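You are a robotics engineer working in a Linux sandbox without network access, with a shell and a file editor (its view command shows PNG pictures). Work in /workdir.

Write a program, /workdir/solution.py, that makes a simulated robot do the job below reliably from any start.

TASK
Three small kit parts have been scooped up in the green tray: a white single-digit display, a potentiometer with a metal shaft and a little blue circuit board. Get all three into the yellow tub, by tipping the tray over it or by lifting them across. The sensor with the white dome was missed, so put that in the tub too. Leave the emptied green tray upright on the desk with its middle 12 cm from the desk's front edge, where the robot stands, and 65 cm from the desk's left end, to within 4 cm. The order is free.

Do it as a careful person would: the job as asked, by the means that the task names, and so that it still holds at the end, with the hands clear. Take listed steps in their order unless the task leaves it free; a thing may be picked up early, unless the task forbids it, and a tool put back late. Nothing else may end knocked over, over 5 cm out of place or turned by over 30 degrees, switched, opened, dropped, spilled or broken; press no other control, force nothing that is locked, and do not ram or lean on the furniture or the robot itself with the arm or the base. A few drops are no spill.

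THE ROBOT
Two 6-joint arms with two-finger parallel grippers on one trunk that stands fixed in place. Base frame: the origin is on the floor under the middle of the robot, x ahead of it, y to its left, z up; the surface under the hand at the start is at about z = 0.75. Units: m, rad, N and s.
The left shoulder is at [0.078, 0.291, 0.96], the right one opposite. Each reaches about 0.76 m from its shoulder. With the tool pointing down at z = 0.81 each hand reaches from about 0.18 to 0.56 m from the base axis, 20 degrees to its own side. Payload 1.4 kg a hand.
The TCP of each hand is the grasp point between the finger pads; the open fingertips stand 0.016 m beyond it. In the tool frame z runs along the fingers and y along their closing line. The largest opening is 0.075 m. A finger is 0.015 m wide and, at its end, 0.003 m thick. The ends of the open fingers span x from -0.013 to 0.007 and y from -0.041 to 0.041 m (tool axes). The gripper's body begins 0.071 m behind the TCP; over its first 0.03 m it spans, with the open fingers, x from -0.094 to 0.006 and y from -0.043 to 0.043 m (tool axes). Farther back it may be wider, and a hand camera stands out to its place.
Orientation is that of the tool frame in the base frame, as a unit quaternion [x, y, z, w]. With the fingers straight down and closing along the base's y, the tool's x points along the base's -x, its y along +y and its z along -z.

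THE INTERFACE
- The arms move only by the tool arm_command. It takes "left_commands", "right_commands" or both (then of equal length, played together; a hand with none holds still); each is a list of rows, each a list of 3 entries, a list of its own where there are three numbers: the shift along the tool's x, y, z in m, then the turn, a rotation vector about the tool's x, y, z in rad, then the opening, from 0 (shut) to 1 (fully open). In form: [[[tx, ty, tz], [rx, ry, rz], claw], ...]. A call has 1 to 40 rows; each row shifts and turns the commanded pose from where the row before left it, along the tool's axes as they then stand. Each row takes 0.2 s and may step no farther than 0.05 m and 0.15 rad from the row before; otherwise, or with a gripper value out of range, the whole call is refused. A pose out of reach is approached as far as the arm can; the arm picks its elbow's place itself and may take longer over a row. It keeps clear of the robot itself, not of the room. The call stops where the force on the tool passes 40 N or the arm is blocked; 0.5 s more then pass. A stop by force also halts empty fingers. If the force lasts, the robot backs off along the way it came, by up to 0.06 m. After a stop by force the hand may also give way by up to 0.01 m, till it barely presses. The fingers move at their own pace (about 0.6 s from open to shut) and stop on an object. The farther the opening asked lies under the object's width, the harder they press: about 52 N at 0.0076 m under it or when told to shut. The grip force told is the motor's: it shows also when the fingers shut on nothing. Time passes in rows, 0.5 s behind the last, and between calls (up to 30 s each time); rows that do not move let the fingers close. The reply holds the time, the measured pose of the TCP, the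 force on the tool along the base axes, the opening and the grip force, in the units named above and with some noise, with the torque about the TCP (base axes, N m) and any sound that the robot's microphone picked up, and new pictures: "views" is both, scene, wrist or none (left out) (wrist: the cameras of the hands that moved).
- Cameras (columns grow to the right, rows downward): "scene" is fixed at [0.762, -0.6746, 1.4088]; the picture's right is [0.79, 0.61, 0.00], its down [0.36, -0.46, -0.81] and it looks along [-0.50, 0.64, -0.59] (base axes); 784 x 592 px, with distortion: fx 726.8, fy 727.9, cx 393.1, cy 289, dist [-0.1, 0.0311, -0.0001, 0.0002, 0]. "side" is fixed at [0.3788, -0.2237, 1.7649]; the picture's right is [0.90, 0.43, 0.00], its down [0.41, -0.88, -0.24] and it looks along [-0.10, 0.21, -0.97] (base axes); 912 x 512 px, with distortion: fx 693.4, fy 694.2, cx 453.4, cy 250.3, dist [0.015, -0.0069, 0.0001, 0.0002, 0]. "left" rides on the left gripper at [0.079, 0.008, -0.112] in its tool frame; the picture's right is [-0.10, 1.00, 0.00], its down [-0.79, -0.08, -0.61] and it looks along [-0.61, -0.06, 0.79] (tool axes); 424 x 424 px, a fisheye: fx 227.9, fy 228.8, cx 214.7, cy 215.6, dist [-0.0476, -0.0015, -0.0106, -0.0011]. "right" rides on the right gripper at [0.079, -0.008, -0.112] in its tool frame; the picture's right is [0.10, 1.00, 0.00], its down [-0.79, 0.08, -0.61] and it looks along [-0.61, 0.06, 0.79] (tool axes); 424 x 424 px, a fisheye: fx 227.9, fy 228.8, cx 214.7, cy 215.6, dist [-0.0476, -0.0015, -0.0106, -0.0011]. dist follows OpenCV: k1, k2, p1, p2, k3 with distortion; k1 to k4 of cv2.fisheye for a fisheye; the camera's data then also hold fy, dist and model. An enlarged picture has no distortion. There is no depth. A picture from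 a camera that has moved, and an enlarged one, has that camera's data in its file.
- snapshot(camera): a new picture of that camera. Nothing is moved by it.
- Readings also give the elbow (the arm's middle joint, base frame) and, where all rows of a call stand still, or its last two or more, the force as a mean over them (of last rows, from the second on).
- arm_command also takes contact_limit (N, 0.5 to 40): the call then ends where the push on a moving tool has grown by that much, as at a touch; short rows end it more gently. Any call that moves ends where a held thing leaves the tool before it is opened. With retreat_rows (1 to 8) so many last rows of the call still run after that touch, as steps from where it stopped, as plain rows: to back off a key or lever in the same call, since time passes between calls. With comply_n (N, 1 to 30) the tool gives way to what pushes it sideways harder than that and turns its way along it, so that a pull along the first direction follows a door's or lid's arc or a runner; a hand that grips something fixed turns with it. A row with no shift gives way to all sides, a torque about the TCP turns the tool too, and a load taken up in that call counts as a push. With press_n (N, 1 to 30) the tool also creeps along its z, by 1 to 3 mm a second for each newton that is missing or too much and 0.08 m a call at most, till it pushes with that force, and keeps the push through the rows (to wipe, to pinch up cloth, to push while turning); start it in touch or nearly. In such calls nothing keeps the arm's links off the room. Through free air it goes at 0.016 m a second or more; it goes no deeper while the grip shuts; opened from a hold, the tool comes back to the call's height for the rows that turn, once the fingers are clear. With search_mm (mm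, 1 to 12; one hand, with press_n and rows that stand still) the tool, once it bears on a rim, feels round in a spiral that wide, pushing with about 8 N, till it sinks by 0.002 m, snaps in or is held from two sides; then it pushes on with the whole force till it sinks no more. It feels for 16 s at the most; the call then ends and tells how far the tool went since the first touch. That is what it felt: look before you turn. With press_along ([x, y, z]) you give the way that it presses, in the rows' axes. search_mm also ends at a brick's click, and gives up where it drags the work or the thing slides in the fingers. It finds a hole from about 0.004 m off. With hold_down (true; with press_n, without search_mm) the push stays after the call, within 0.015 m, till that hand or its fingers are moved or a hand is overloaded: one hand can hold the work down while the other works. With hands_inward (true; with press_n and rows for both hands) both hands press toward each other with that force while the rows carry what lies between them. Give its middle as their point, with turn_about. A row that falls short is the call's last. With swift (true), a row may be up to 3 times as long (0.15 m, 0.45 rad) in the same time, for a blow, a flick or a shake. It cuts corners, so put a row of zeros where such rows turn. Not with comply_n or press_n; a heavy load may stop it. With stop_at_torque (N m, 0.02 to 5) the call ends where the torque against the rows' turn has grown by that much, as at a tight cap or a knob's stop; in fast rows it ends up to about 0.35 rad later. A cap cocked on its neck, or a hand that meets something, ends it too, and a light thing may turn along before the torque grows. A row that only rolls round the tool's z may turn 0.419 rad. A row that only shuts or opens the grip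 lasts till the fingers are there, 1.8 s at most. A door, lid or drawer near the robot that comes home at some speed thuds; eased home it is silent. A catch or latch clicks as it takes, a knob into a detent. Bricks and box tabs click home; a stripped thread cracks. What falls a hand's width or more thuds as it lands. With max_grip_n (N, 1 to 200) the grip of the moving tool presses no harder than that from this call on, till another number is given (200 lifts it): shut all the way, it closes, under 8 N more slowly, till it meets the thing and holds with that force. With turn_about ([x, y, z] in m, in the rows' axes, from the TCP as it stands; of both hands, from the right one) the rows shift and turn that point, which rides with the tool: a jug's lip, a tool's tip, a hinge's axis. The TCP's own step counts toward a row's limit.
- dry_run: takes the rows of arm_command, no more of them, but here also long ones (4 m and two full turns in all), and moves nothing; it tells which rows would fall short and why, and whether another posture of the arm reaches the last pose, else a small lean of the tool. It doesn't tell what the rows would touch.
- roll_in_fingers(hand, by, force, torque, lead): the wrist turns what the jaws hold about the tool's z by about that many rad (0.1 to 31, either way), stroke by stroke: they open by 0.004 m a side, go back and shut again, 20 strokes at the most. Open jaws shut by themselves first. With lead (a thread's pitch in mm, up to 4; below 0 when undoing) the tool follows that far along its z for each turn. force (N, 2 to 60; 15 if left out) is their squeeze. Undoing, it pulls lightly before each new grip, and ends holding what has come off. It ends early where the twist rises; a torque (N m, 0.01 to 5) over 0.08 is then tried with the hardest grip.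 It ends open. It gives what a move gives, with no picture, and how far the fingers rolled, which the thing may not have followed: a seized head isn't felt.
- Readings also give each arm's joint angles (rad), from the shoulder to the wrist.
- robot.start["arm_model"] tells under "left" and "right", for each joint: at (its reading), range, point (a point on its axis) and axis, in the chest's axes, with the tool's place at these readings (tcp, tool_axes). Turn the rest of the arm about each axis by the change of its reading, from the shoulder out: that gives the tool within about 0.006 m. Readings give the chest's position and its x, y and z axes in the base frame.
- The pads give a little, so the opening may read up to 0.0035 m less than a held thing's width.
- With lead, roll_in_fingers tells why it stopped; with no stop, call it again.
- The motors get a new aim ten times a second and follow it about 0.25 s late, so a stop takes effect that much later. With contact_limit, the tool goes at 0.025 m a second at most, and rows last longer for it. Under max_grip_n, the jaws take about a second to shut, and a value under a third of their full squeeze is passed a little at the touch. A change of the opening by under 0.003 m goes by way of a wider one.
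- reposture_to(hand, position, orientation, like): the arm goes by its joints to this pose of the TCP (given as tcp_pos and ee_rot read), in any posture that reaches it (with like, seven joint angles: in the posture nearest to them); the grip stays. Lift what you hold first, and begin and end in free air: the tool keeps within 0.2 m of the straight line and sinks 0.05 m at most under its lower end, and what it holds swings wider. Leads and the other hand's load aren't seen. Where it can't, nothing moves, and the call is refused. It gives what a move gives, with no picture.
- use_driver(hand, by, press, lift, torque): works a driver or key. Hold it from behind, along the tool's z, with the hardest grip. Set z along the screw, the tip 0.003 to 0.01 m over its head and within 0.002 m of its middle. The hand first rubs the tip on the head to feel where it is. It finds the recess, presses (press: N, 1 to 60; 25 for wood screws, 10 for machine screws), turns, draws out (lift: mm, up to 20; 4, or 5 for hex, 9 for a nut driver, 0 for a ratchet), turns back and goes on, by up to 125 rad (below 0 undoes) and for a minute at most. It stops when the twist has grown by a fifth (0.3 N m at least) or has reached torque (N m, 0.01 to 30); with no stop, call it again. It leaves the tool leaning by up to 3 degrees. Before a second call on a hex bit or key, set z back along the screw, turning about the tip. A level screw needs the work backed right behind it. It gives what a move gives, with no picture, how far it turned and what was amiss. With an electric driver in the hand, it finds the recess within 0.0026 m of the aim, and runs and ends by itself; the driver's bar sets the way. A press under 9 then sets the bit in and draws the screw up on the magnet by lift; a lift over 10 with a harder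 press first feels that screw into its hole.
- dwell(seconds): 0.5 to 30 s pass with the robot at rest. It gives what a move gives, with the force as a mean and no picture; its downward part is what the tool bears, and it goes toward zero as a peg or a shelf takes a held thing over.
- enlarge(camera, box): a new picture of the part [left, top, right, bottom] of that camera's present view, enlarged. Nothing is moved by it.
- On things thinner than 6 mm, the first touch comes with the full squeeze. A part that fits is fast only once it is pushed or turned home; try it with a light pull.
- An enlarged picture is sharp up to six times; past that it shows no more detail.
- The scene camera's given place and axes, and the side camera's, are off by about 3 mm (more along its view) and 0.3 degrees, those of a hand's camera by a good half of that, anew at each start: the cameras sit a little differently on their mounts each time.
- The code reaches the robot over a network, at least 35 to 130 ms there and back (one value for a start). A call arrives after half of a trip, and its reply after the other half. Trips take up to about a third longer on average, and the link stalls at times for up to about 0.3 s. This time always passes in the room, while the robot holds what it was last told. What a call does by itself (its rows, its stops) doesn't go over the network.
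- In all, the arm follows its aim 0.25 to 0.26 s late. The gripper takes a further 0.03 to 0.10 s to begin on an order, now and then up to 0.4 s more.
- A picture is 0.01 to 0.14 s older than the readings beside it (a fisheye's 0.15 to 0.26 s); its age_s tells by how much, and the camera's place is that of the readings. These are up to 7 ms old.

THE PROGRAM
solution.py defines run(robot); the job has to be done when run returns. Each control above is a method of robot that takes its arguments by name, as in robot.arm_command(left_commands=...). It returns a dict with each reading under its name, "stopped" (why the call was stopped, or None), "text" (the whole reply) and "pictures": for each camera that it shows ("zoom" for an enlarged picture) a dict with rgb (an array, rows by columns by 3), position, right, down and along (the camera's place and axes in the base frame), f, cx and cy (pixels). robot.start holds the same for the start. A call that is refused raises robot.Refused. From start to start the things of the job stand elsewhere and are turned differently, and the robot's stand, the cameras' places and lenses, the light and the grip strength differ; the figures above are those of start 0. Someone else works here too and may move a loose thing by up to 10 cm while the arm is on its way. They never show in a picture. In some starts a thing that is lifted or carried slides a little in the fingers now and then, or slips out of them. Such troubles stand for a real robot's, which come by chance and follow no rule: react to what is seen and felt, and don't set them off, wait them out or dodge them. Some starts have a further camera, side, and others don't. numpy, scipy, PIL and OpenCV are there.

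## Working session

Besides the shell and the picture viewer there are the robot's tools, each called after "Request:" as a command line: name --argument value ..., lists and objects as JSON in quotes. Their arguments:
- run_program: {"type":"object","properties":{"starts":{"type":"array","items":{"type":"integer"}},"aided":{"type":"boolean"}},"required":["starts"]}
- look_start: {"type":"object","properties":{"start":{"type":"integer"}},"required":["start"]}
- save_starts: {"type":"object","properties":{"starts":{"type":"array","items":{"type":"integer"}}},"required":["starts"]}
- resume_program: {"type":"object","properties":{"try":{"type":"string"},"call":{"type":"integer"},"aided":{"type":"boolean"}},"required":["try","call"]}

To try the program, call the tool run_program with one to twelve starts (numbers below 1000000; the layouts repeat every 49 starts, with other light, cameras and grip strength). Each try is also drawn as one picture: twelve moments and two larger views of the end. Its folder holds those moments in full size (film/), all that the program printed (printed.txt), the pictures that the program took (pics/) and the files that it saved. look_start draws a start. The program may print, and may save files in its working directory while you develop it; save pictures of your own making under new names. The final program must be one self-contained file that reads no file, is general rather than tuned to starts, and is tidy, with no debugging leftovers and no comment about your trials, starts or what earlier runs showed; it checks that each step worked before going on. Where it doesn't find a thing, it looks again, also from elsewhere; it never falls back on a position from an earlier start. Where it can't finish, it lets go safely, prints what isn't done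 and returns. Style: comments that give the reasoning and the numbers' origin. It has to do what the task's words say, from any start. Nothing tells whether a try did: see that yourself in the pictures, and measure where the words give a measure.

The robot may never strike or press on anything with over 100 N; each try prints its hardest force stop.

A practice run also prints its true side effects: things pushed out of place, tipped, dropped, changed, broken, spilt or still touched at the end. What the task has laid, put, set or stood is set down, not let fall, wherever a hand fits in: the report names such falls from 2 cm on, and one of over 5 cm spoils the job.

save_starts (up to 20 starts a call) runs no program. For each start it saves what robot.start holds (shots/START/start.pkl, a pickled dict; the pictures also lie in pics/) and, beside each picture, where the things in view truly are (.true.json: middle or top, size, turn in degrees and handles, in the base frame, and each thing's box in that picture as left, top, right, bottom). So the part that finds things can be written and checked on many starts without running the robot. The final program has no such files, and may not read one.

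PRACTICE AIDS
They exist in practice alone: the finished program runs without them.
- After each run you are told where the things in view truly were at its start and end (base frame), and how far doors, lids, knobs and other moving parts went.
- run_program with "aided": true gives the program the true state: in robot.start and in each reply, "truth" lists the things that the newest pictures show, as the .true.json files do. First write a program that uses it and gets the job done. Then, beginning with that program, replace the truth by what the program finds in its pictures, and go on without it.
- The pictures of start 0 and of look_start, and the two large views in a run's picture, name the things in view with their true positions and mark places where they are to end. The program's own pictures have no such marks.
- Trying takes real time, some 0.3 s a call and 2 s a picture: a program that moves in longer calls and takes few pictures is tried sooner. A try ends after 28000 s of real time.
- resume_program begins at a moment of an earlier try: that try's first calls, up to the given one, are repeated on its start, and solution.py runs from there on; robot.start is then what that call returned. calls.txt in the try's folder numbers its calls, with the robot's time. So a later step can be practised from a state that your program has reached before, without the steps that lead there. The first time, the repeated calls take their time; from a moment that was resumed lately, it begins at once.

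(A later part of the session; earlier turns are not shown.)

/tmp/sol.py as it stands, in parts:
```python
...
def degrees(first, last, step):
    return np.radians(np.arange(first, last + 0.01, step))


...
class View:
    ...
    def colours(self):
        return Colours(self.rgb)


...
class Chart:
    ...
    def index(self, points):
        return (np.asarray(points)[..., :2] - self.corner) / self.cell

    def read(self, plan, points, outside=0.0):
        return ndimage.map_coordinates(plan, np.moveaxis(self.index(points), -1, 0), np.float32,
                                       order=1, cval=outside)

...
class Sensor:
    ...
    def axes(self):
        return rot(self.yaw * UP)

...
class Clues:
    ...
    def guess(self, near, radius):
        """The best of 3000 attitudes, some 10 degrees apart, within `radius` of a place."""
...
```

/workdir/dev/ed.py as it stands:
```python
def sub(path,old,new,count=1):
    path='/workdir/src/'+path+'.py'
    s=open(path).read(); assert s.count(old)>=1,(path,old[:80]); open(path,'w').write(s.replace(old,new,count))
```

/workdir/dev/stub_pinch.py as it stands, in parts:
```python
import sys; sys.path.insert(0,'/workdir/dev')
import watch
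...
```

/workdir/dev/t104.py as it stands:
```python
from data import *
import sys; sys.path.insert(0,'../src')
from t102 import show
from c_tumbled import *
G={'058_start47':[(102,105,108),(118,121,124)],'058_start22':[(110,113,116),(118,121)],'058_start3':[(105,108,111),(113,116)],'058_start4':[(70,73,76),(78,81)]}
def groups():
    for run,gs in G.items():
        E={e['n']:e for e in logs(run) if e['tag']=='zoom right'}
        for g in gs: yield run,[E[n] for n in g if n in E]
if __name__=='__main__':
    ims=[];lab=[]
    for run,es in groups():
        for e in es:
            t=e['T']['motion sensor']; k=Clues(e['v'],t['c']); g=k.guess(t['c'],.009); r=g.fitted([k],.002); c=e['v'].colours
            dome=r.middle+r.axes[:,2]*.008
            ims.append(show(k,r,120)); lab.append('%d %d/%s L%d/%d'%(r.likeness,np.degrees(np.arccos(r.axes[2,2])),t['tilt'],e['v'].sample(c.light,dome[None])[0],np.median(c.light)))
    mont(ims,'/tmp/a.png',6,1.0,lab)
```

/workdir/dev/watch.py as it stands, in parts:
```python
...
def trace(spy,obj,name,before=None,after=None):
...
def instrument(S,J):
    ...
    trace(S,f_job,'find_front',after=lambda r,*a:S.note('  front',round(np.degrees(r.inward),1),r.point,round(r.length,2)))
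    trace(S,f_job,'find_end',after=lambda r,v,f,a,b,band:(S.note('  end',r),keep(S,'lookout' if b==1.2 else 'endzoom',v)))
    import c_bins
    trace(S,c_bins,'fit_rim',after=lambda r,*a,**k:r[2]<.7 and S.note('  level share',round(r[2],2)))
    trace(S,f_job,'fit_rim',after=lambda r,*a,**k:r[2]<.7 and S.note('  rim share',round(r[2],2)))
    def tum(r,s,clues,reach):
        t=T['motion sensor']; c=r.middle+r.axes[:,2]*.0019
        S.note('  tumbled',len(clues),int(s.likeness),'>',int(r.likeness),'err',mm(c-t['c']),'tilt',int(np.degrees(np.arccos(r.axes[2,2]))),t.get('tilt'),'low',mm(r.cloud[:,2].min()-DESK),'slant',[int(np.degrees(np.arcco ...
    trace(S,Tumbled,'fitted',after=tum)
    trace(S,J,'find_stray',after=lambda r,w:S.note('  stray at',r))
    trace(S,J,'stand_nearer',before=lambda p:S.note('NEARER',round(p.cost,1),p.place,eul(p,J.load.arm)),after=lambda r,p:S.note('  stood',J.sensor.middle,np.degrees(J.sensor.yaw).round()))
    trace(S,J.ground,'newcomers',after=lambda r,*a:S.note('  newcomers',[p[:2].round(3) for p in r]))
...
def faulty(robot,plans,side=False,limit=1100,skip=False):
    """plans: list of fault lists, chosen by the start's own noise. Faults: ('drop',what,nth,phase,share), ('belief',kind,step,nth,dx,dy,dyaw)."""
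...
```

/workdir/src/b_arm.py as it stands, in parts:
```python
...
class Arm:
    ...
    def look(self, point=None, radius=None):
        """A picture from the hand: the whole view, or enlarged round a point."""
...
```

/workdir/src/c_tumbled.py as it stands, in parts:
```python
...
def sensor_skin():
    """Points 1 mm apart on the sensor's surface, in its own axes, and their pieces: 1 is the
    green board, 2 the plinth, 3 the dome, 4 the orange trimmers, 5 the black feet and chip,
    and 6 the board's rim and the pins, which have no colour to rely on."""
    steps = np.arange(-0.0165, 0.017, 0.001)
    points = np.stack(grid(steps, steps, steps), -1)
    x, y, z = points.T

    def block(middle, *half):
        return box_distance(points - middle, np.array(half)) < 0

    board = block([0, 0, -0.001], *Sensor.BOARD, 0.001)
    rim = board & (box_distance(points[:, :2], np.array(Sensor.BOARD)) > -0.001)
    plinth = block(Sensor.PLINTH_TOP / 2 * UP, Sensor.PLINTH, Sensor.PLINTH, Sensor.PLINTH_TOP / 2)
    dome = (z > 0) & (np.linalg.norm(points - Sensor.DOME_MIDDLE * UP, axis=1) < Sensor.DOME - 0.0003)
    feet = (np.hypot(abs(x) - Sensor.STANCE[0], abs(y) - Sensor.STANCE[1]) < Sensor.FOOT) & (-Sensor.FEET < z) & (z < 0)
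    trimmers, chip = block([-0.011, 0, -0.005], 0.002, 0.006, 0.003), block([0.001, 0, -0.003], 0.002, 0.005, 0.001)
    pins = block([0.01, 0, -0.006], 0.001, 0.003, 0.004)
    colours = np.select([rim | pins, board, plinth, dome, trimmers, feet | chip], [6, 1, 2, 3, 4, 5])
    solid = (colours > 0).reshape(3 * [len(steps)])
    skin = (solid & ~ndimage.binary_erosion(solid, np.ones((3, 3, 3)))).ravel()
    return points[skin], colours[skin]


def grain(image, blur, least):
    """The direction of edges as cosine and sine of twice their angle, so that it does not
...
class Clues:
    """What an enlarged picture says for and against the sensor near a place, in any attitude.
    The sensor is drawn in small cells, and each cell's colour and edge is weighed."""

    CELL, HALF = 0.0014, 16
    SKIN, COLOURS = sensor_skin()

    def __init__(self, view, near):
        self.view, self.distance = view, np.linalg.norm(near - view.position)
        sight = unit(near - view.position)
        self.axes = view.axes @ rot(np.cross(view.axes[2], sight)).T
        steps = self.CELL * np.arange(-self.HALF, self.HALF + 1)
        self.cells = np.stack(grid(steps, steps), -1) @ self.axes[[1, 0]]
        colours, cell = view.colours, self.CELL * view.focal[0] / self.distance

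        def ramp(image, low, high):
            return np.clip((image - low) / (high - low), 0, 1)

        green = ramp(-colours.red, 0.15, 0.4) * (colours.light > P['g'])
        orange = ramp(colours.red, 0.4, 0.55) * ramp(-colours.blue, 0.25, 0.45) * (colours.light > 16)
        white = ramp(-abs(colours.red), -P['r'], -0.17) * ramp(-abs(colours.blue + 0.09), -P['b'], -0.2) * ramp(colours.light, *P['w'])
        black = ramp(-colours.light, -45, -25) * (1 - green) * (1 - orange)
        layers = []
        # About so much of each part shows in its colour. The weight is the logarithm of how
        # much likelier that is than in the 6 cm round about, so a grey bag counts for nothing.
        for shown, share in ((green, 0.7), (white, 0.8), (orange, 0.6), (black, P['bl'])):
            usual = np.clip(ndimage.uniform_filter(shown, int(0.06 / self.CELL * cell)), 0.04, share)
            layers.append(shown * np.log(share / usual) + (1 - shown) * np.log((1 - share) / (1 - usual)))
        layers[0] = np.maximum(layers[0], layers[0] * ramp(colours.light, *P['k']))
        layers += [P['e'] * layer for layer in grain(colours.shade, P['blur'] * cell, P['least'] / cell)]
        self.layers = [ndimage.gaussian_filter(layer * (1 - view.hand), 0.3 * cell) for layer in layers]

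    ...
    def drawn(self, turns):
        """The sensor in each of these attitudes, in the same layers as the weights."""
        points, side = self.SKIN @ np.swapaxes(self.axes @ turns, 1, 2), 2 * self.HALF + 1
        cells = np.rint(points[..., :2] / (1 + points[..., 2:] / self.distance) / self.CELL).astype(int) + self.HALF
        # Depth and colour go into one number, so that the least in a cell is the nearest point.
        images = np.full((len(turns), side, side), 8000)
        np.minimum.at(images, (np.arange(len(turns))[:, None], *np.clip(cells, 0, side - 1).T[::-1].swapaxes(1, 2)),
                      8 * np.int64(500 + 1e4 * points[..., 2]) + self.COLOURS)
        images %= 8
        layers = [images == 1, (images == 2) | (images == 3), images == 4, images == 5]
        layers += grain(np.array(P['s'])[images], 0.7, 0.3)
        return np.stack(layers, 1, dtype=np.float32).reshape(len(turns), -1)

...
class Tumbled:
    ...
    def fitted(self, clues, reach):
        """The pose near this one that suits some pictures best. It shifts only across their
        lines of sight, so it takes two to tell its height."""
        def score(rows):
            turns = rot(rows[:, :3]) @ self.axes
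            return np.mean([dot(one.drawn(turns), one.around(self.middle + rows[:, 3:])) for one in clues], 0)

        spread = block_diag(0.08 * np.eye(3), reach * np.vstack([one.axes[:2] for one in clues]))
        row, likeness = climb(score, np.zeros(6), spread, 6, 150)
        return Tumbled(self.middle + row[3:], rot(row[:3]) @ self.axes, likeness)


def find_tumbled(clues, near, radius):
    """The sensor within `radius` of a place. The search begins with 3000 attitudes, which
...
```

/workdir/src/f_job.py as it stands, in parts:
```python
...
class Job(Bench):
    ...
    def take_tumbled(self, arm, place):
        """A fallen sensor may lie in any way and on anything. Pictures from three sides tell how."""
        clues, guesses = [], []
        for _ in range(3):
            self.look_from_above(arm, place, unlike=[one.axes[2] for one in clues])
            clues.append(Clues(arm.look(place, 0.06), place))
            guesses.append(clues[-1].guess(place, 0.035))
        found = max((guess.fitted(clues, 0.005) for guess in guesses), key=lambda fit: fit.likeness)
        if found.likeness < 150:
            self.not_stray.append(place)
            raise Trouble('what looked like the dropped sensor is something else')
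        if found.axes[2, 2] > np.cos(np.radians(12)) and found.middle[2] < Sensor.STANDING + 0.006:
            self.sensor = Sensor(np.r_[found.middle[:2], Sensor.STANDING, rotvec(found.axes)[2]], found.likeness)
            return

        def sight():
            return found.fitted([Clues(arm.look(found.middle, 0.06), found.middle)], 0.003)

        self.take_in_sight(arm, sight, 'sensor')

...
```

```bash
cd /workdir/dev; cat > /tmp/e6.py <<'EOF'
import sys,re; sys.path.insert(0,'/workdir/dev')
from ed import sub
s=open('/workdir/src/c_tumbled.py').read()
s=re.sub(r'P=dict.*\n','',s)
a=s.index("        green = ramp("); b=s.index("        self.layers = ")
s=s[:a]+'''        green = ramp(-colours.red, 0.15, 0.4) * (colours.light > 5)
        orange = ramp(colours.red, 0.4, 0.55) * ramp(-colours.blue, 0.25, 0.45) * (colours.light > 16)
        # Turned away from the lamps, the dome is a dim grey with the tint of what is near.
        white = (ramp(-abs(colours.red), -0.25, -0.17) * ramp(-abs(colours.blue + 0.09), -0.35, -0.2)
                 * ramp(colours.light, 22, 42))
        black = ramp(-colours.light, -45, -25) * (1 - green) * (1 - orange)
        layers = []
        # About so much of each piece shows in its colour. The weight is the logarithm of how
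        # much likelier that is than in the 6 cm round about, so a grey bag counts for nothing.
        for shown, share in ((green, 0.7), (white, 0.8), (orange, 0.6), (black, 0.45)):
            usual = np.clip(ndimage.uniform_filter(shown, int(0.06 / self.CELL * cell)), 0.04, share)
            layers.append(shown * np.log(share / usual) + (1 - shown) * np.log((1 - share) / (1 - usual)))
        # In deep shade the board is black, so there a lack of green says nothing.
        layers[0] = np.maximum(layers[0], layers[0] * ramp(colours.light, 10, 45))
        layers += [3 * layer for layer in grain(colours.shade, 0.55 * cell, 0.08 / cell)]
'''+s[b:]
s=s.replace("layers += grain(np.array(P['s'])[images], 0.7, 0.3)","# Pieces that meet get different shades, so that there is an edge between them.\n        layers += grain(np.array([0, 1, 2, 3.2, 2, -1, 1])[images], 0.7, 0.3)")
s=s.replace('SKIN, COLOURS','SKIN, PIECES').replace('self.COLOURS','self.PIECES').replace('Depth and colour go','Depth and piece go')
s=s.replace('    colours = np.select','    pieces = np.select').replace('solid = (colours > 0)','solid = (pieces > 0)').replace('points[skin], colours[skin]','points[skin], pieces[skin]')
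s=s.replace('''It shifts only across their
        lines of sight, so it takes two to tell its height."""''','''It shifts only across their
        lines of sight, so a single picture leaves its distance alone."""''')
open('/workdir/src/c_tumbled.py','w').write(s)
sub('f_job','''        clues, guesses = [], []
''','''        clues = []
''')
sub('f_job','''            guesses.append(clues[-1].guess(place, 0.035))
        found = max((guess.fitted(clues, 0.005) for guess in guesses), key=lambda fit: fit.likeness)
        if found.likeness < 150:
''','''        found = find_tumbled(clues, place, 0.03)
        # The sensor scores over 170 even in shade and partly hidden, other things up to 120.
        if found.likeness < 145:
''')
sub('f_job','''        def sight():
            return found.fitted([Clues(arm.look(found.middle, 0.06), found.middle)], 0.003)
''','''        def sight():
            return found.fitted([Clues(arm.look(found.middle, 0.06), found.middle)], 0.002)
''')
EOF
python /tmp/e6.py; python - <<'EOF'
s=open('/workdir/dev/watch.py').read()
s=s.replace("    trace(S,Tumbled,'fitted',after=tum)","    trace(S,Tumbled,'fitted',after=lambda r,s,c,reach:len(c)==1 and tum(r,s,c,reach)); trace(S,f_job,'find_tumbled',after=lambda r,c,*a:tum(r,r,c,0))")
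open('/workdir/dev/watch.py','w').write(s)
EOF
cat > t110.py <<'EOF'
from t104 import *
import time
for run,es in [(r,es) for r,es in groups() if len(es)==3]:
    t=es[0]['T']['motion sensor']; near=es[0]['at'][0]; t0=time.time()
    r=find_tumbled([Clues(e['v'],near) for e in es],near,.03); print(run,int(r.likeness),((r.middle-t['c'])*1000).round(),int(np.degrees(np.arccos(r.axes[2,2]))),t['tilt'],round(time.time()-t0))
EOF
python t110.py; cat > /workdir/solution.py <<'EOF'
import sys; sys.path.insert(0,'/workdir/dev'); import watch
P={26:[('drop','sensor',1,'lift',.1)],13:[('drop','sensor',1,'lift',.9,8)],39:[('drop','sensor',1,'carry',.25,10)],48:[('drop','sensor',1,'carry',.12,0)],37:[('drop','sensor',1,'carry',.55,0)]}
def run(robot): watch.faulty(robot,P,skip=True,limit=450)
EOF
```

```text
058_start47 241 [-1. -4.  0.] 112 114 17
058_start47 113 [-36. -16.   5.] 131 114 18
058_start22 306 [ 5.  2. -1.] 108 113 18
058_start3 395 [-1.  7. -3.] 36 38 17
058_start4 440 [ 5. -2.  1.] 145 146 18
```

Request:
run_program --starts '[26,13,39,48,37]' --aided true

```text
start 26: the program ran to its end; ended at 214 s after 104 calls; force stops 0; side effects: none; picture: runs/061_start26/film.png
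truly, at the start (base frame, m): motion sensor middle [0.719, -0.057, 0.764], turned -34.0 degrees; spent cell tub top [0.468, -0.116, 0.752], turned 48.0 degrees; motor driver board middle [0.537, 0.15, 0.76], turned -90.0 degrees; single-digit display middle [0.475, 0.147, 0.759], turned -90.0 degrees; potentiometer middle [0.506, 0.155, 0.762], turned -90.0 degrees; parts tray middle [0.492, 0.16, 0.763], turned 0.0 degrees; desk middle [0.75, -0.15, 0.375], turned -90.0 degrees; potentiometer shaft middle [0.518, 0.15, 0.762], turned to 0.0 degrees (shut 0.0, open 300.0); remote three key middle [0.611, -0.302, 0.759], slid to -0.0 (shut 0.0, open 0.0); remote six key middle [0.609, -0.292, 0.759], slid to -0.0 (shut 0.0, open 0.0); remote nine key middle [0.606, -0.282, 0.759], slid to -0.0 (shut 0.0, open 0.0); remote hash key middle [0.604, -0.272, 0.759], slid to -0.0 (shut 0.0, open 0.0); spent cell tub middle [0.468, -0.116, 0.775], turned 48.0 degrees; fan rig switch middle [0.599, -0.62, 0.779], slid to 0.0 (shut 0.0, open 0.008); remote down key middle [0.624, -0.309, 0.759], slid to -0.0 (shut 0.0, open 0.0); remote two key middle [0.621, -0.299, 0.759], slid to -0.0 (shut 0.0, open 0.0)
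truly, at the end (base frame, m): motion sensor middle [0.475, -0.101, 0.763], turned -42.0 degrees; spent cell tub top [0.468, -0.116, 0.752], turned 48.0 degrees; motor driver board middle [0.537, 0.15, 0.76], turned -90.0 degrees; single-digit display middle [0.475, 0.147, 0.759], turned -90.0 degrees; potentiometer middle [0.506, 0.155, 0.762], turned -90.0 degrees; parts tray middle [0.492, 0.16, 0.763], turned 0.0 degrees; desk middle [0.75, -0.15, 0.375], turned -90.0 degrees; fan rig switch middle [0.599, -0.62, 0.779], slid to 0.0 (shut 0.0, open 0.008)
truly, parts that move: potentiometer shaft turns from 0 (shut) to 300 (open) degrees: 0 at the start, 0 to 0 on the way, 0 at the end; remote three key slides from 0 (shut) to 0 (open) mm: -0 at the start, -0 to -0 on the way, -0 at the end; remote six key slides from 0 (shut) to 0 (open) mm: -0 at the start, -0 to -0 on the way, -0 at the end; remote nine key slides from 0 (shut) to 0 (open) mm: -0 at the start, -0 to -0 on the way, -0 at the end; remote hash key slides from 0 (shut) to 0 (open) mm: -0 at the start, -0 to -0 on the way, -0 at the end; fan rig switch slides from 0 (shut) to 8 (open) mm: 0 at the start, 0 to 0 on the way, 0 at the end; remote down key slides from 0 (shut) to 0 (open) mm: -0 at the start, -0 to -0 on the way, -0 at the end; remote two key slides from 0 (shut) to 0 (open) mm: -0 at the start, -0 to -0 on the way, -0 at the end
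[('drop', 'sensor', 1, 'lift', 0.1)]
Trouble in take_sensor: injected drop
Done 211

start 13: the program ran to its end; ended at 257 s after 117 calls; force stops 0; side effects: none; picture: runs/061_start13/film.png
truly, at the start (base frame, m): motion sensor middle [0.669, -0.057, 0.764], turned -34.0 degrees; spent cell tub top [0.349, -0.055, 0.752], turned -28.0 degrees; motor driver board middle [0.487, 0.15, 0.76], turned -90.0 degrees; single-digit display middle [0.425, 0.147, 0.759], turned -90.0 degrees; potentiometer middle [0.456, 0.155, 0.762], turned -90.0 degrees; parts tray middle [0.442, 0.16, 0.763], turned 0.0 degrees; desk middle [0.7, -0.15, 0.375], turned -90.0 degrees; remote three key middle [0.561, -0.302, 0.759], slid to -0.0 (shut 0.0, open 0.0); spent cell tub middle [0.349, -0.055, 0.775], turned -28.0 degrees; remote six key middle [0.559, -0.292, 0.759], slid to -0.0 (shut 0.0, open 0.0); remote nine key middle [0.556, -0.282, 0.759], slid to -0.0 (shut 0.0, open 0.0); remote hash key middle [0.554, -0.273, 0.759], slid to -0.0 (shut 0.0, open 0.0); remote down key middle [0.574, -0.309, 0.759], slid to -0.0 (shut 0.0, open 0.0); remote two key middle [0.571, -0.3, 0.759], slid to -0.0 (shut 0.0, open 0.0); remote five key middle [0.569, -0.29, 0.759], slid to -0.0 (shut 0.0, open 0.0); sleeved remote control middle [0.57, -0.294, 0.756], turned -168.0 degrees
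truly, at the end (base frame, m): motion sensor middle [0.341, -0.074, 0.763], turned -125.0 degrees; spent cell tub top [0.349, -0.055, 0.752], turned -28.0 degrees; motor driver board middle [0.487, 0.15, 0.76], turned -90.0 degrees; single-digit display middle [0.425, 0.147, 0.759], turned -90.0 degrees; potentiometer middle [0.456, 0.155, 0.762], turned -90.0 degrees; parts tray middle [0.442, 0.16, 0.763], turned 0.0 degrees; desk middle [0.7, -0.15, 0.375], turned -90.0 degrees; fan rig switch middle [0.549, -0.62, 0.779], slid to 0.0 (shut 0.0, open 0.008); speed knob middle [0.545, -0.706, 0.782], turned to 0.0 degrees (shut 0.0, open 270.0); remote three key middle [0.561, -0.302, 0.759], slid to -0.0 (shut 0.0, open 0.0); remote six key middle [0.559, -0.292, 0.759], slid to -0.0 (shut 0.0, open 0.0); fresh alkaline cell middle [0.607, -0.44, 0.761], turned -90.0 degrees; fan rig shaft middle [0.588, -0.674, 0.821], turned to 0.0 degrees (shut 0.0, open 360.0); remote nine key middle [0.556, -0.282, 0.759], slid to -0.0 (shut 0.0, open 0.0); fan rig middle [0.57, -0.66, 0.783], turned -90.0 degrees; remote down key middle [0.574, -0.309, 0.759], slid to -0.0 (shut 0.0, open 0.0)
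truly, parts that move: remote three key slides from 0 (shut) to 0 (open) mm: -0 at the start, -0 to -0 on the way, -0 at the end; remote six key slides from 0 (shut) to 0 (open) mm: -0 at the start, -0 to -0 on the way, -0 at the end; remote nine key slides from 0 (shut) to 0 (open) mm: -0 at the start, -0 to -0 on the way, -0 at the end; remote hash key slides from 0 (shut) to 0 (open) mm: -0 at the start, -0 to -0 on the way, -0 at the end; remote down key slides from 0 (shut) to 0 (open) mm: -0 at the start, -0 to -0 on the way, -0 at the end; remote two key slides from 0 (shut) to 0 (open) mm: -0 at the start, -0 to -0 on the way, -0 at the end; remote five key slides from 0 (shut) to 0 (open) mm: -0 at the start, -0 to -0 on the way, -0 at the end; remote eight key slides from 0 (shut) to 0 (open) mm: -0 at the start, -0 to -0 on the way, -0 at the end
[('drop', 'sensor', 1, 'lift', 0.9, 8)]
Trouble in take_sensor: injected drop
Trouble in fetch_sensor: what looked like the dropped sensor is something else
Done 255

start 39: the program ran to its end; ended at 249 s after 132 calls; force stops 0; side effects: none; picture: runs/061_start39/film.png
truly, at the start (base frame, m): motion sensor middle [0.433, -0.514, 0.764], turned -79.0 degrees; spent cell tub top [0.203, -0.17, 0.752], turned 172.0 degrees; motor driver board middle [0.45, -0.238, 0.76], turned -135.0 degrees; single-digit display middle [0.404, -0.197, 0.759], turned -135.0 degrees; potentiometer middle [0.432, -0.213, 0.762], turned -135.0 degrees; parts tray middle [0.426, -0.2, 0.763], turned -45.0 degrees; desk middle [0.389, -0.601, 0.375], turned -135.0 degrees; spent cell tub middle [0.203, -0.17, 0.775], turned 172.0 degrees; sealed character display pack middle [0.258, -0.49, 0.761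], turned -45.0 degrees; sealed controller board pack middle [0.372, -0.456, 0.76], turned -45.0 degrees; jumper wire middle [0.427, -0.398, 0.755], turned -45.0 degrees; jumper wire middle [0.433, -0.399, 0.755], turned -45.0 degrees; ultrasonic sensor middle [0.345, -0.498, 0.759], turned -150.0 degrees; sealed diode pack middle [0.321, -0.532, 0.758], turned -45.0 degrees; rainbow ribbon cable middle [0.459, -0.413, 0.766], turned -45.0 degrees; clear kit box middle [0.476, -0.404, 0.77], turned -52.0 degrees
truly, at the end (base frame, m): motion sensor middle [0.182, -0.18, 0.764], turned -98.0 degrees; spent cell tub top [0.203, -0.17, 0.752], turned 172.0 degrees; motor driver board middle [0.45, -0.238, 0.76], turned -135.0 degrees; single-digit display middle [0.404, -0.197, 0.759], turned -135.0 degrees; potentiometer middle [0.432, -0.213, 0.762], turned -135.0 degrees; parts tray middle [0.426, -0.2, 0.763], turned -45.0 degrees; desk middle [0.389, -0.601, 0.375], turned -135.0 degrees; sealed character display pack middle [0.258, -0.49, 0.761], turned -45.0 degrees; remote nine key middle [0.194, -0.593, 0.759], slid to -0.0 (shut 0.0, open 0.0); sealed diode pack middle [0.321, -0.532, 0.758], turned -45.0 degrees; remote six key middle [0.188, -0.602, 0.759], slid to -0.0 (shut 0.0, open 0.0); remote seven key middle [0.212, -0.606, 0.759], slid to -0.0 (shut 0.0, open 0.0); remote five key middle [0.198, -0.608, 0.759], slid to -0.0 (shut 0.0, open 0.0); zip bag with a servo middle [0.286, -0.595, 0.76], turned -45.0 degrees; remote three key middle [0.183, -0.61, 0.759], slid to -0.0 (shut 0.0, open 0.0); remote four key middle [0.207, -0.614, 0.759], slid to -0.0 (shut 0.0, open 0.0)
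truly, parts that move: remote nine key slides from 0 (shut) to 0 (open) mm: -0 at the start, -0 to -0 on the way, -0 at the end; remote seven key slides from 0 (shut) to 0 (open) mm: -0 at the start, -0 to -0 on the way, -0 at the end; remote six key slides from 0 (shut) to 0 (open) mm: -0 at the start, -0 to -0 on the way, -0 at the end; remote five key slides from 0 (shut) to 0 (open) mm: -0 at the start, -0 to -0 on the way, -0 at the end; remote four key slides from 0 (shut) to 0 (open) mm: -0 at the start, -0 to -0 on the way, -0 at the end; remote star key slides from 0 (shut) to 0 (open) mm: -0 at the start, -0 to -0 on the way, -0 at the end; kit box lid turns from 0 (shut) to 186 (open) degrees: 186 at the start, 186 to 186 on the way, 186 at the end; potentiometer shaft turns from 0 (shut) to 300 (open) degrees: 0 at the start, 0 to 0 on the way, 0 at the end
[('drop', 'sensor', 1, 'carry', 0.25, 10)]
Trouble in deliver: injected drop
Done 247

start 48: the program ran to its end; ended at 216 s after 110 calls; force stops 0; side effects: none; picture: runs/061_start48/film.png
truly, at the start (base frame, m): motion sensor middle [0.645, -0.301, 0.764], turned -79.0 degrees; spent cell tub top [0.385, 0.022, 0.752], turned 66.0 degrees; motor driver board middle [0.662, -0.026, 0.76], turned -135.0 degrees; single-digit display middle [0.617, 0.016, 0.759], turned -135.0 degrees; potentiometer middle [0.644, -0.001, 0.762], turned -135.0 degrees; parts tray middle [0.638, 0.013, 0.763], turned -45.0 degrees; desk middle [0.601, -0.389, 0.375], turned -135.0 degrees; fresh alkaline cell middle [0.331, -0.528, 0.761], turned -135.0 degrees; fresh alkaline cell middle [0.343, -0.54, 0.761], turned -135.0 degrees; spent cell tub middle [0.385, 0.022, 0.775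], turned 66.0 degrees; fresh alkaline cell middle [0.355, -0.552, 0.761], turned -135.0 degrees; tray of fresh cells middle [0.361, -0.559, 0.76], turned -135.0 degrees; fresh alkaline cell middle [0.367, -0.565, 0.761], turned -135.0 degrees; fan rig switch middle [0.162, -0.614, 0.779], slid to 0.0 (shut 0.0, open 0.008); fresh alkaline cell middle [0.379, -0.577, 0.761], turned -135.0 degrees; sleeved remote control middle [0.407, -0.398, 0.756], turned 147.0 degrees
truly, at the end (base frame, m): motion sensor middle [0.385, 0.023, 0.763], turned -21.0 degrees; spent cell tub top [0.385, 0.022, 0.752], turned 66.0 degrees; motor driver board middle [0.662, -0.026, 0.76], turned -135.0 degrees; single-digit display middle [0.617, 0.016, 0.759], turned -135.0 degrees; potentiometer middle [0.644, -0.001, 0.762], turned -135.0 degrees; parts tray middle [0.638, 0.013, 0.763], turned -45.0 degrees; desk middle [0.601, -0.389, 0.375], turned -135.0 degrees; fan rig switch middle [0.162, -0.614, 0.779], slid to 0.0 (shut 0.0, open 0.008); fresh alkaline cell middle [0.331, -0.528, 0.761], turned -135.0 degrees; fresh alkaline cell middle [0.343, -0.54, 0.761], turned -135.0 degrees; fan rig shaft middle [0.151, -0.68, 0.821], turned to 0.0 degrees (shut 0.0, open 360.0); fresh alkaline cell middle [0.355, -0.552, 0.761], turned -135.0 degrees; tray of fresh cells middle [0.361, -0.559, 0.76], turned -135.0 degrees; fresh alkaline cell middle [0.367, -0.565, 0.761], turned -135.0 degrees; fan rig middle [0.149, -0.658, 0.783], turned -135.0 degrees; fresh alkaline cell middle [0.379, -0.577, 0.761], turned -135.0 degrees
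truly, parts that move: fan rig switch slides from 0 (shut) to 8 (open) mm: 0 at the start, 0 to 0 on the way, 0 at the end; fan rig shaft turns from 0 (shut) to 360 (open) degrees: 0 at the start, 0 to 0 on the way, 0 at the end; potentiometer shaft turns from 0 (shut) to 300 (open) degrees: 0 at the start, 0 to 0 on the way, 0 at the end; kit box lid turns from 0 (shut) to 186 (open) degrees: 186 at the start, 186 to 186 on the way, 186 at the end; contact spring slides from 0 (shut) to 8 (open) mm: -0 at the start, -0 to -0 on the way, -0 at the end
[('drop', 'sensor', 1, 'carry', 0.12, 0)]
Trouble in deliver: injected drop
Done 213

start 37: the program ran to its end; ended at 227 s after 117 calls; force stops 0; side effects: none; picture: runs/061_start37/film.png
truly, at the start (base frame, m): motion sensor middle [0.619, -0.107, 0.764], turned -34.0 degrees; spent cell tub top [0.294, -0.111, 0.752], turned 91.0 degrees; motor driver board middle [0.437, 0.1, 0.76], turned -90.0 degrees; single-digit display middle [0.375, 0.097, 0.759], turned -90.0 degrees; potentiometer middle [0.406, 0.105, 0.762], turned -90.0 degrees; parts tray middle [0.392, 0.11, 0.763], turned 0.0 degrees; desk middle [0.65, -0.2, 0.375], turned -90.0 degrees; remote right key middle [0.515, -0.37, 0.759], slid to -0.0 (shut 0.0, open 0.0); remote three key middle [0.511, -0.352, 0.759], slid to -0.0 (shut 0.0, open 0.0); remote six key middle [0.509, -0.342, 0.759], slid to -0.0 (shut 0.0, open 0.0); remote nine key middle [0.506, -0.332, 0.759], slid to -0.0 (shut 0.0, open 0.0); remote hash key middle [0.504, -0.323, 0.759], slid to -0.0 (shut 0.0, open 0.0); remote up key middle [0.528, -0.378, 0.759], slid to -0.0 (shut 0.0, open 0.0); remote ok key middle [0.526, -0.368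, 0.759], slid to -0.0 (shut 0.0, open 0.0); remote down key middle [0.523, -0.359, 0.759], slid to -0.0 (shut 0.0, open 0.0); spent cell tub middle [0.294, -0.111, 0.775], turned 91.0 degrees
truly, at the end (base frame, m): motion sensor middle [0.291, -0.097, 0.763], turned -72.0 degrees; spent cell tub top [0.294, -0.111, 0.752], turned 91.0 degrees; motor driver board middle [0.437, 0.1, 0.76], turned -90.0 degrees; single-digit display middle [0.375, 0.097, 0.759], turned -90.0 degrees; potentiometer middle [0.406, 0.105, 0.762], turned -90.0 degrees; parts tray middle [0.392, 0.11, 0.763], turned 0.0 degrees; desk middle [0.65, -0.2, 0.375], turned -90.0 degrees; remote right key middle [0.515, -0.37, 0.759], slid to -0.0 (shut 0.0, open 0.0); remote three key middle [0.511, -0.352, 0.759], slid to -0.0 (shut 0.0, open 0.0); remote six key middle [0.509, -0.342, 0.759], slid to -0.0 (shut 0.0, open 0.0); remote nine key middle [0.506, -0.332, 0.759], slid to -0.0 (shut 0.0, open 0.0); pliers middle [0.492, 0.66, 0.758], turned -98.0 degrees; remote hash key middle [0.504, -0.323, 0.759], slid to -0.0 (shut 0.0, open 0.0); remote up key middle [0.528, -0.378, 0.759], slid to -0.0 (shut 0.0, open 0.0); remote ok key middle [0.526, -0.368, 0.759], slid to -0.0 (shut 0.0, open 0.0); remote down key middle [0.523, -0.359, 0.759], slid to -0.0 (shut 0.0, open 0.0)
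truly, parts that move: remote right key slides from 0 (shut) to 0 (open) mm: -0 at the start, -0 to -0 on the way, -0 at the end; remote three key slides from 0 (shut) to 0 (open) mm: -0 at the start, -0 to -0 on the way, -0 at the end; remote six key slides from 0 (shut) to 0 (open) mm: -0 at the start, -0 to -0 on the way, -0 at the end; remote nine key slides from 0 (shut) to 0 (open) mm: -0 at the start, -0 to -0 on the way, -0 at the end; remote hash key slides from 0 (shut) to 0 (open) mm: -0 at the start, -0 to -0 on the way, -0 at the end; remote up key slides from 0 (shut) to 0 (open) mm: -0 at the start, -0 to -0 on the way, -0 at the end; remote ok key slides from 0 (shut) to 0 (open) mm: -0 at the start, -0 to -0 on the way, -0 at the end; remote down key slides from 0 (shut) to 0 (open) mm: -0 at the start, -0 to -0 on the way, -0 at the end
[('drop', 'sensor', 1, 'carry', 0.55, 0)]
Trouble in deliver: injected drop
Done 226
```

```bash
cd /workdir; ls -la src dev; wc -l src/*.py; cat dev/build.py
```

```text
dev:
total 600
drwxr-xr-x 3 agent agent  4096 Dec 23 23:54 .
drwxr-xr-x 8 agent agent  4096 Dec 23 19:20 ..
drwxr-xr-x 2 agent agent  4096 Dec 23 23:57 __pycache__
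-rw-r--r-- 1 agent agent  8207 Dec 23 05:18 arm0.py
-rw-r--r-- 1 agent agent   438 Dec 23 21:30 build.py
-rw-r--r-- 1 agent agent  7770 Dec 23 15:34 c_bins_old.py
-rw-r--r-- 1 agent agent  7723 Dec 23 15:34 c_sensor_old.py
-rw-r--r-- 1 agent agent 14242 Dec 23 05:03 cal.pkl
-rw-r--r-- 1 agent agent  1834 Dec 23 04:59 cam.py
-rw-r--r-- 1 agent agent  1282 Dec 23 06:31 data.py
-rw-r--r-- 1 agent agent   179 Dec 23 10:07 ed.py
-rw-r--r-- 1 agent agent 17834 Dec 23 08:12 f_job_old.py
-rw-r--r-- 1 agent agent   550 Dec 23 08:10 goal.py
-rw-r--r-- 1 agent agent  1839 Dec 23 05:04 kin.py
-rw-r--r-- 1 agent agent   654 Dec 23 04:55 lst.py
-rw-r--r-- 1 agent agent   776 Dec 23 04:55 mont.py
-rw-r--r-- 1 agent agent  1552 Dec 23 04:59 mv.py
-rw-r--r-- 1 agent agent     0 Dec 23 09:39 notes.txt
-rw-r--r-- 1 agent agent  4591 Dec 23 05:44 oracle.py
-rw-r--r-- 1 agent agent  1920 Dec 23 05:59 p1.py
-rw-r--r-- 1 agent agent  1977 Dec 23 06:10 p2.py
-rw-r--r-- 1 agent agent  3496 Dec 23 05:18 proto.py
-rw-r--r-- 1 agent agent  1069 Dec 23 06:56 res.py
-rw-r--r-- 1 agent agent  1129 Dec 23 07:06 sens.py
-rw-r--r-- 1 agent agent   662 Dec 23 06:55 sh.py
-rw-r--r-- 1 agent agent  2650 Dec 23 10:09 spy.py
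-rw-r--r-- 1 agent agent   209 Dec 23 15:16 stub_pinch.py
-rw-r--r-- 1 agent agent   771 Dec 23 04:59 t1.py
-rw-r--r-- 1 agent agent   354 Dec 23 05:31 t10.py
-rw-r--r-- 1 agent agent  1434 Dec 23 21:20 t100.py
-rw-r--r-- 1 agent agent  4279 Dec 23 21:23 t101.py
-rw-r--r-- 1 agent agent  1200 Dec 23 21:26 t102.py
-rw-r--r-- 1 agent agent  1366 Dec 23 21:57 t103.py
-rw-r--r-- 1 agent agent   915 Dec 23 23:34 t104.py
-rw-r--r-- 1 agent agent   732 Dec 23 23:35 t105.py
-rw-r--r-- 1 agent agent   784 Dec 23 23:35 t106.py
-rw-r--r-- 1 agent agent   856 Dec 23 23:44 t107.py
-rw-r--r-- 1 agent agent   608 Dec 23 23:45 t108.py
-rw-r--r-- 1 agent agent   927 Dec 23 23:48 t109.py
-rw-r--r-- 1 agent agent   703 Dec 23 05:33 t11.py
-rw-r--r-- 1 agent agent   356 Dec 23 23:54 t110.py
-rw-r--r-- 1 agent agent   653 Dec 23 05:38 t12.py
-rw-r--r-- 1 agent agent  1947 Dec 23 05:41 t13.py
-rw-r--r-- 1 agent agent   750 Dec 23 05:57 t14.py
-rw-r--r-- 1 agent agent   449 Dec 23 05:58 t15.py
-rw-r--r-- 1 agent agent  1146 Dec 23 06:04 t16.py
-rw-r--r-- 1 agent agent  1965 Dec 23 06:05 t17.py
-rw-r--r-- 1 agent agent  2129 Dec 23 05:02 t2.py
-rw-r--r-- 1 agent agent   539 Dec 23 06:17 t20.py
-rw-r--r-- 1 agent agent  1701 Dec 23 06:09 t21.py
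-rw-r--r-- 1 agent agent   810 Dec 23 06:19 t22.py
-rw-r--r-- 1 agent agent  1106 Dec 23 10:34 t23.py
-rw-r--r-- 1 agent agent  1227 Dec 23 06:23 t24.py
-rw-r--r-- 1 agent agent   997 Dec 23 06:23 t25.py
-rw-r--r-- 1 agent agent   717 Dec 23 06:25 t26.py
-rw-r--r-- 1 agent agent   481 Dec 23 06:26 t27.py
-rw-r--r-- 1 agent agent  1228 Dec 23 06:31 t28.py
-rw-r--r-- 1 agent agent  1109 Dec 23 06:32 t29.py
-rw-r--r-- 1 agent agent  3013 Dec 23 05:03 t3.py
-rw-r--r-- 1 agent agent   552 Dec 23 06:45 t30.py
-rw-r--r-- 1 agent agent   163 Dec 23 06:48 t31.py
-rw-r--r-- 1 agent agent  1445 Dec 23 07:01 t32.py
-rw-r--r-- 1 agent agent   842 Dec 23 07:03 t33.py
-rw-r--r-- 1 agent agent   816 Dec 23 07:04 t34.py
-rw-r--r-- 1 agent agent   647 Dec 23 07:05 t35.py
-rw-r--r-- 1 agent agent   925 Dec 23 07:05 t36.py
-rw-r--r-- 1 agent agent  1436 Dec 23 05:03 t4.py
-rw-r--r-- 1 agent agent   483 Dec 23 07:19 t40.py
-rw-r--r-- 1 agent agent   430 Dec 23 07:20 t41.py
-rw-r--r-- 1 agent agent   915 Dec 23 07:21 t42.py
-rw-r--r-- 1 agent agent   554 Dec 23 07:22 t43.py
-rw-r--r-- 1 agent agent   464 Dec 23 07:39 t44.py
-rw-r--r-- 1 agent agent   578 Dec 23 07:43 t45.py
-rw-r--r-- 1 agent agent   519 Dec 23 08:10 t46.py
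-rw-r--r-- 1 agent agent   376 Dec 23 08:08 t47.py
-rw-r--r-- 1 agent agent   586 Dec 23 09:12 t48.py
-rw-r--r-- 1 agent agent  1254 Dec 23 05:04 t5.py
-rw-r--r-- 1 agent agent   714 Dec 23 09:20 t50.py
-rw-r--r-- 1 agent agent  1018 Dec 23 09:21 t51.py
-rw-r--r-- 1 agent agent   741 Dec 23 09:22 t52.py
-rw-r--r-- 1 agent agent  1280 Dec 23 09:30 t53.py
-rw-r--r-- 1 agent agent  1325 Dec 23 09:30 t54.py
-rw-r--r-- 1 agent agent   881 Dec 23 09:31 t55.py
-rw-r--r-- 1 agent agent  1367 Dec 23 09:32 t56.py
-rw-r--r-- 1 agent agent  1206 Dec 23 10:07 t57.py
-rw-r--r-- 1 agent agent   973 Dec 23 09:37 t58.py
-rw-r--r-- 1 agent agent  1052 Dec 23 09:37 t59.py
-rw-r--r-- 1 agent agent  1279 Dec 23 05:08 t6.py
-rw-r--r-- 1 agent agent  1093 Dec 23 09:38 t60.py
-rw-r--r-- 1 agent agent   983 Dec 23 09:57 t61.py
-rw-r--r-- 1 agent agent   640 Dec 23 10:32 t62.py
-rw-r--r-- 1 agent agent   264 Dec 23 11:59 t63.py
-rw-r--r-- 1 agent agent  1695 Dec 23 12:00 t64.py
-rw-r--r-- 1 agent agent  1937 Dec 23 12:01 t65.py
-rw-r--r-- 1 agent agent  1214 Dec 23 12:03 t66.py
-rw-r--r-- 1 agent agent  1141 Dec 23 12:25 t67.py
-rw-r--r-- 1 agent agent  1371 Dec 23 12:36 t68.py
-rw-r--r-- 1 agent agent  1872 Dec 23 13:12 t69.py
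-rw-r--r-- 1 agent agent  1369 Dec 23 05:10 t7.py
-rw-r--r-- 1 agent agent  1708 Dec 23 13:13 t70.py
-rw-r--r-- 1 agent agent  1894 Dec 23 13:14 t71.py
-rw-r--r-- 1 agent agent   411 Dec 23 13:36 t72.py
-rw-r--r-- 1 agent agent   654 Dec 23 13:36 t73.py
-rw-r--r-- 1 agent agent  1505 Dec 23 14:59 t74.py
-rw-r--r-- 1 agent agent   718 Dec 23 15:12 t75.py
-rw-r--r-- 1 agent agent   730 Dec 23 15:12 t76.py
-rw-r--r-- 1 agent agent   551 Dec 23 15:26 t77.py
-rw-r--r-- 1 agent agent   741 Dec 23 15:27 t78.py
-rw-r--r-- 1 agent agent   531 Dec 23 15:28 t79.py
-rw-r--r-- 1 agent agent   716 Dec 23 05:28 t8.py
-rw-r--r-- 1 agent agent  3753 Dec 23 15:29 t80.py
-rw-r--r-- 1 agent agent  4914 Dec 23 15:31 t81.py
-rw-r--r-- 1 agent agent   329 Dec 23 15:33 t82.py
-rw-r--r-- 1 agent agent   774 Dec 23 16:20 t83.py
-rw-r--r-- 1 agent agent   390 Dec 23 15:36 t84.py
-rw-r--r-- 1 agent agent  1536 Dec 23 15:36 t85.py
-rw-r--r-- 1 agent agent   878 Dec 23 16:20 t86.py
-rw-r--r-- 1 agent agent  1092 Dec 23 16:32 t87.py
-rw-r--r-- 1 agent agent  3444 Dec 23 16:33 t88.py
-rw-r--r-- 1 agent agent  1658 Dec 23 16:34 t89.py
-rw-r--r-- 1 agent agent  1603 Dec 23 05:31 t9.py
-rw-r--r-- 1 agent agent   450 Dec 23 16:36 t90.py
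-rw-r--r-- 1 agent agent   887 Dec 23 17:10 t91.py
-rw-r--r-- 1 agent agent  1223 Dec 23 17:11 t92.py
-rw-r--r-- 1 agent agent  1830 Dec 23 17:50 t93.py
-rw-r--r-- 1 agent agent   663 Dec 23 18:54 t94.py
-rw-r--r-- 1 agent agent  1264 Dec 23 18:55 t95.py
-rw-r--r-- 1 agent agent   955 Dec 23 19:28 t96.py
-rw-r--r-- 1 agent agent   985 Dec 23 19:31 t97.py
-rw-r--r-- 1 agent agent   478 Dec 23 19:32 t98.py
-rw-r--r-- 1 agent agent 20509 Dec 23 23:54 watch.py
-rw-r--r-- 1 agent agent   676 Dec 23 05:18 zm.py

src:
total 148
drwxr-xr-x 3 agent agent  4096 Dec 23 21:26 .
drwxr-xr-x 8 agent agent  4096 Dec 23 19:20 ..
drwxr-xr-x 2 agent agent  4096 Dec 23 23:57 __pycache__
-rw-r--r-- 1 agent agent 12605 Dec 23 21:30 a_geom.py
-rw-r--r-- 1 agent agent 19866 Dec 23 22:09 b_arm.py
-rw-r--r-- 1 agent agent  6428 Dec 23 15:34 c_bins.py
-rw-r--r-- 1 agent agent 12247 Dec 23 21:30 c_desk.py
-rw-r--r-- 1 agent agent 12040 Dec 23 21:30 c_sensor.py
-rw-r--r-- 1 agent agent  7975 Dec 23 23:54 c_tumbled.py
-rw-r--r-- 1 agent agent 17128 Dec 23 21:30 d_plan.py
-rw-r--r-- 1 agent agent 34200 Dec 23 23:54 f_job.py
-rw-r--r-- 1 agent agent   666 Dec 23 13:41 head.txt
   289 src/a_geom.py
   386 src/b_arm.py
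   127 src/c_bins.py
   233 src/c_desk.py
   226 src/c_sensor.py
   138 src/c_tumbled.py
   308 src/d_plan.py
   689 src/f_job.py
  2396 total
"""Joins src/*.py into one file: python build.py [out]"""
import re,sys
parts=[open('/workdir/src/%s.py'%n).read() for n in('a_geom','b_arm','c_bins','c_desk','c_sensor','c_tumbled','d_plan','f_job')]
head=open('/workdir/src/head.txt').read()
body=[re.sub(r'^from [a-f]_\w+ import \*\n','',p,flags=re.M).strip('\n') for p in parts]
open(sys.argv[1] if len(sys.argv)>1 else '/workdir/solution.py','w').write(head+'\n\n\n'.join(body)+'\n')
```

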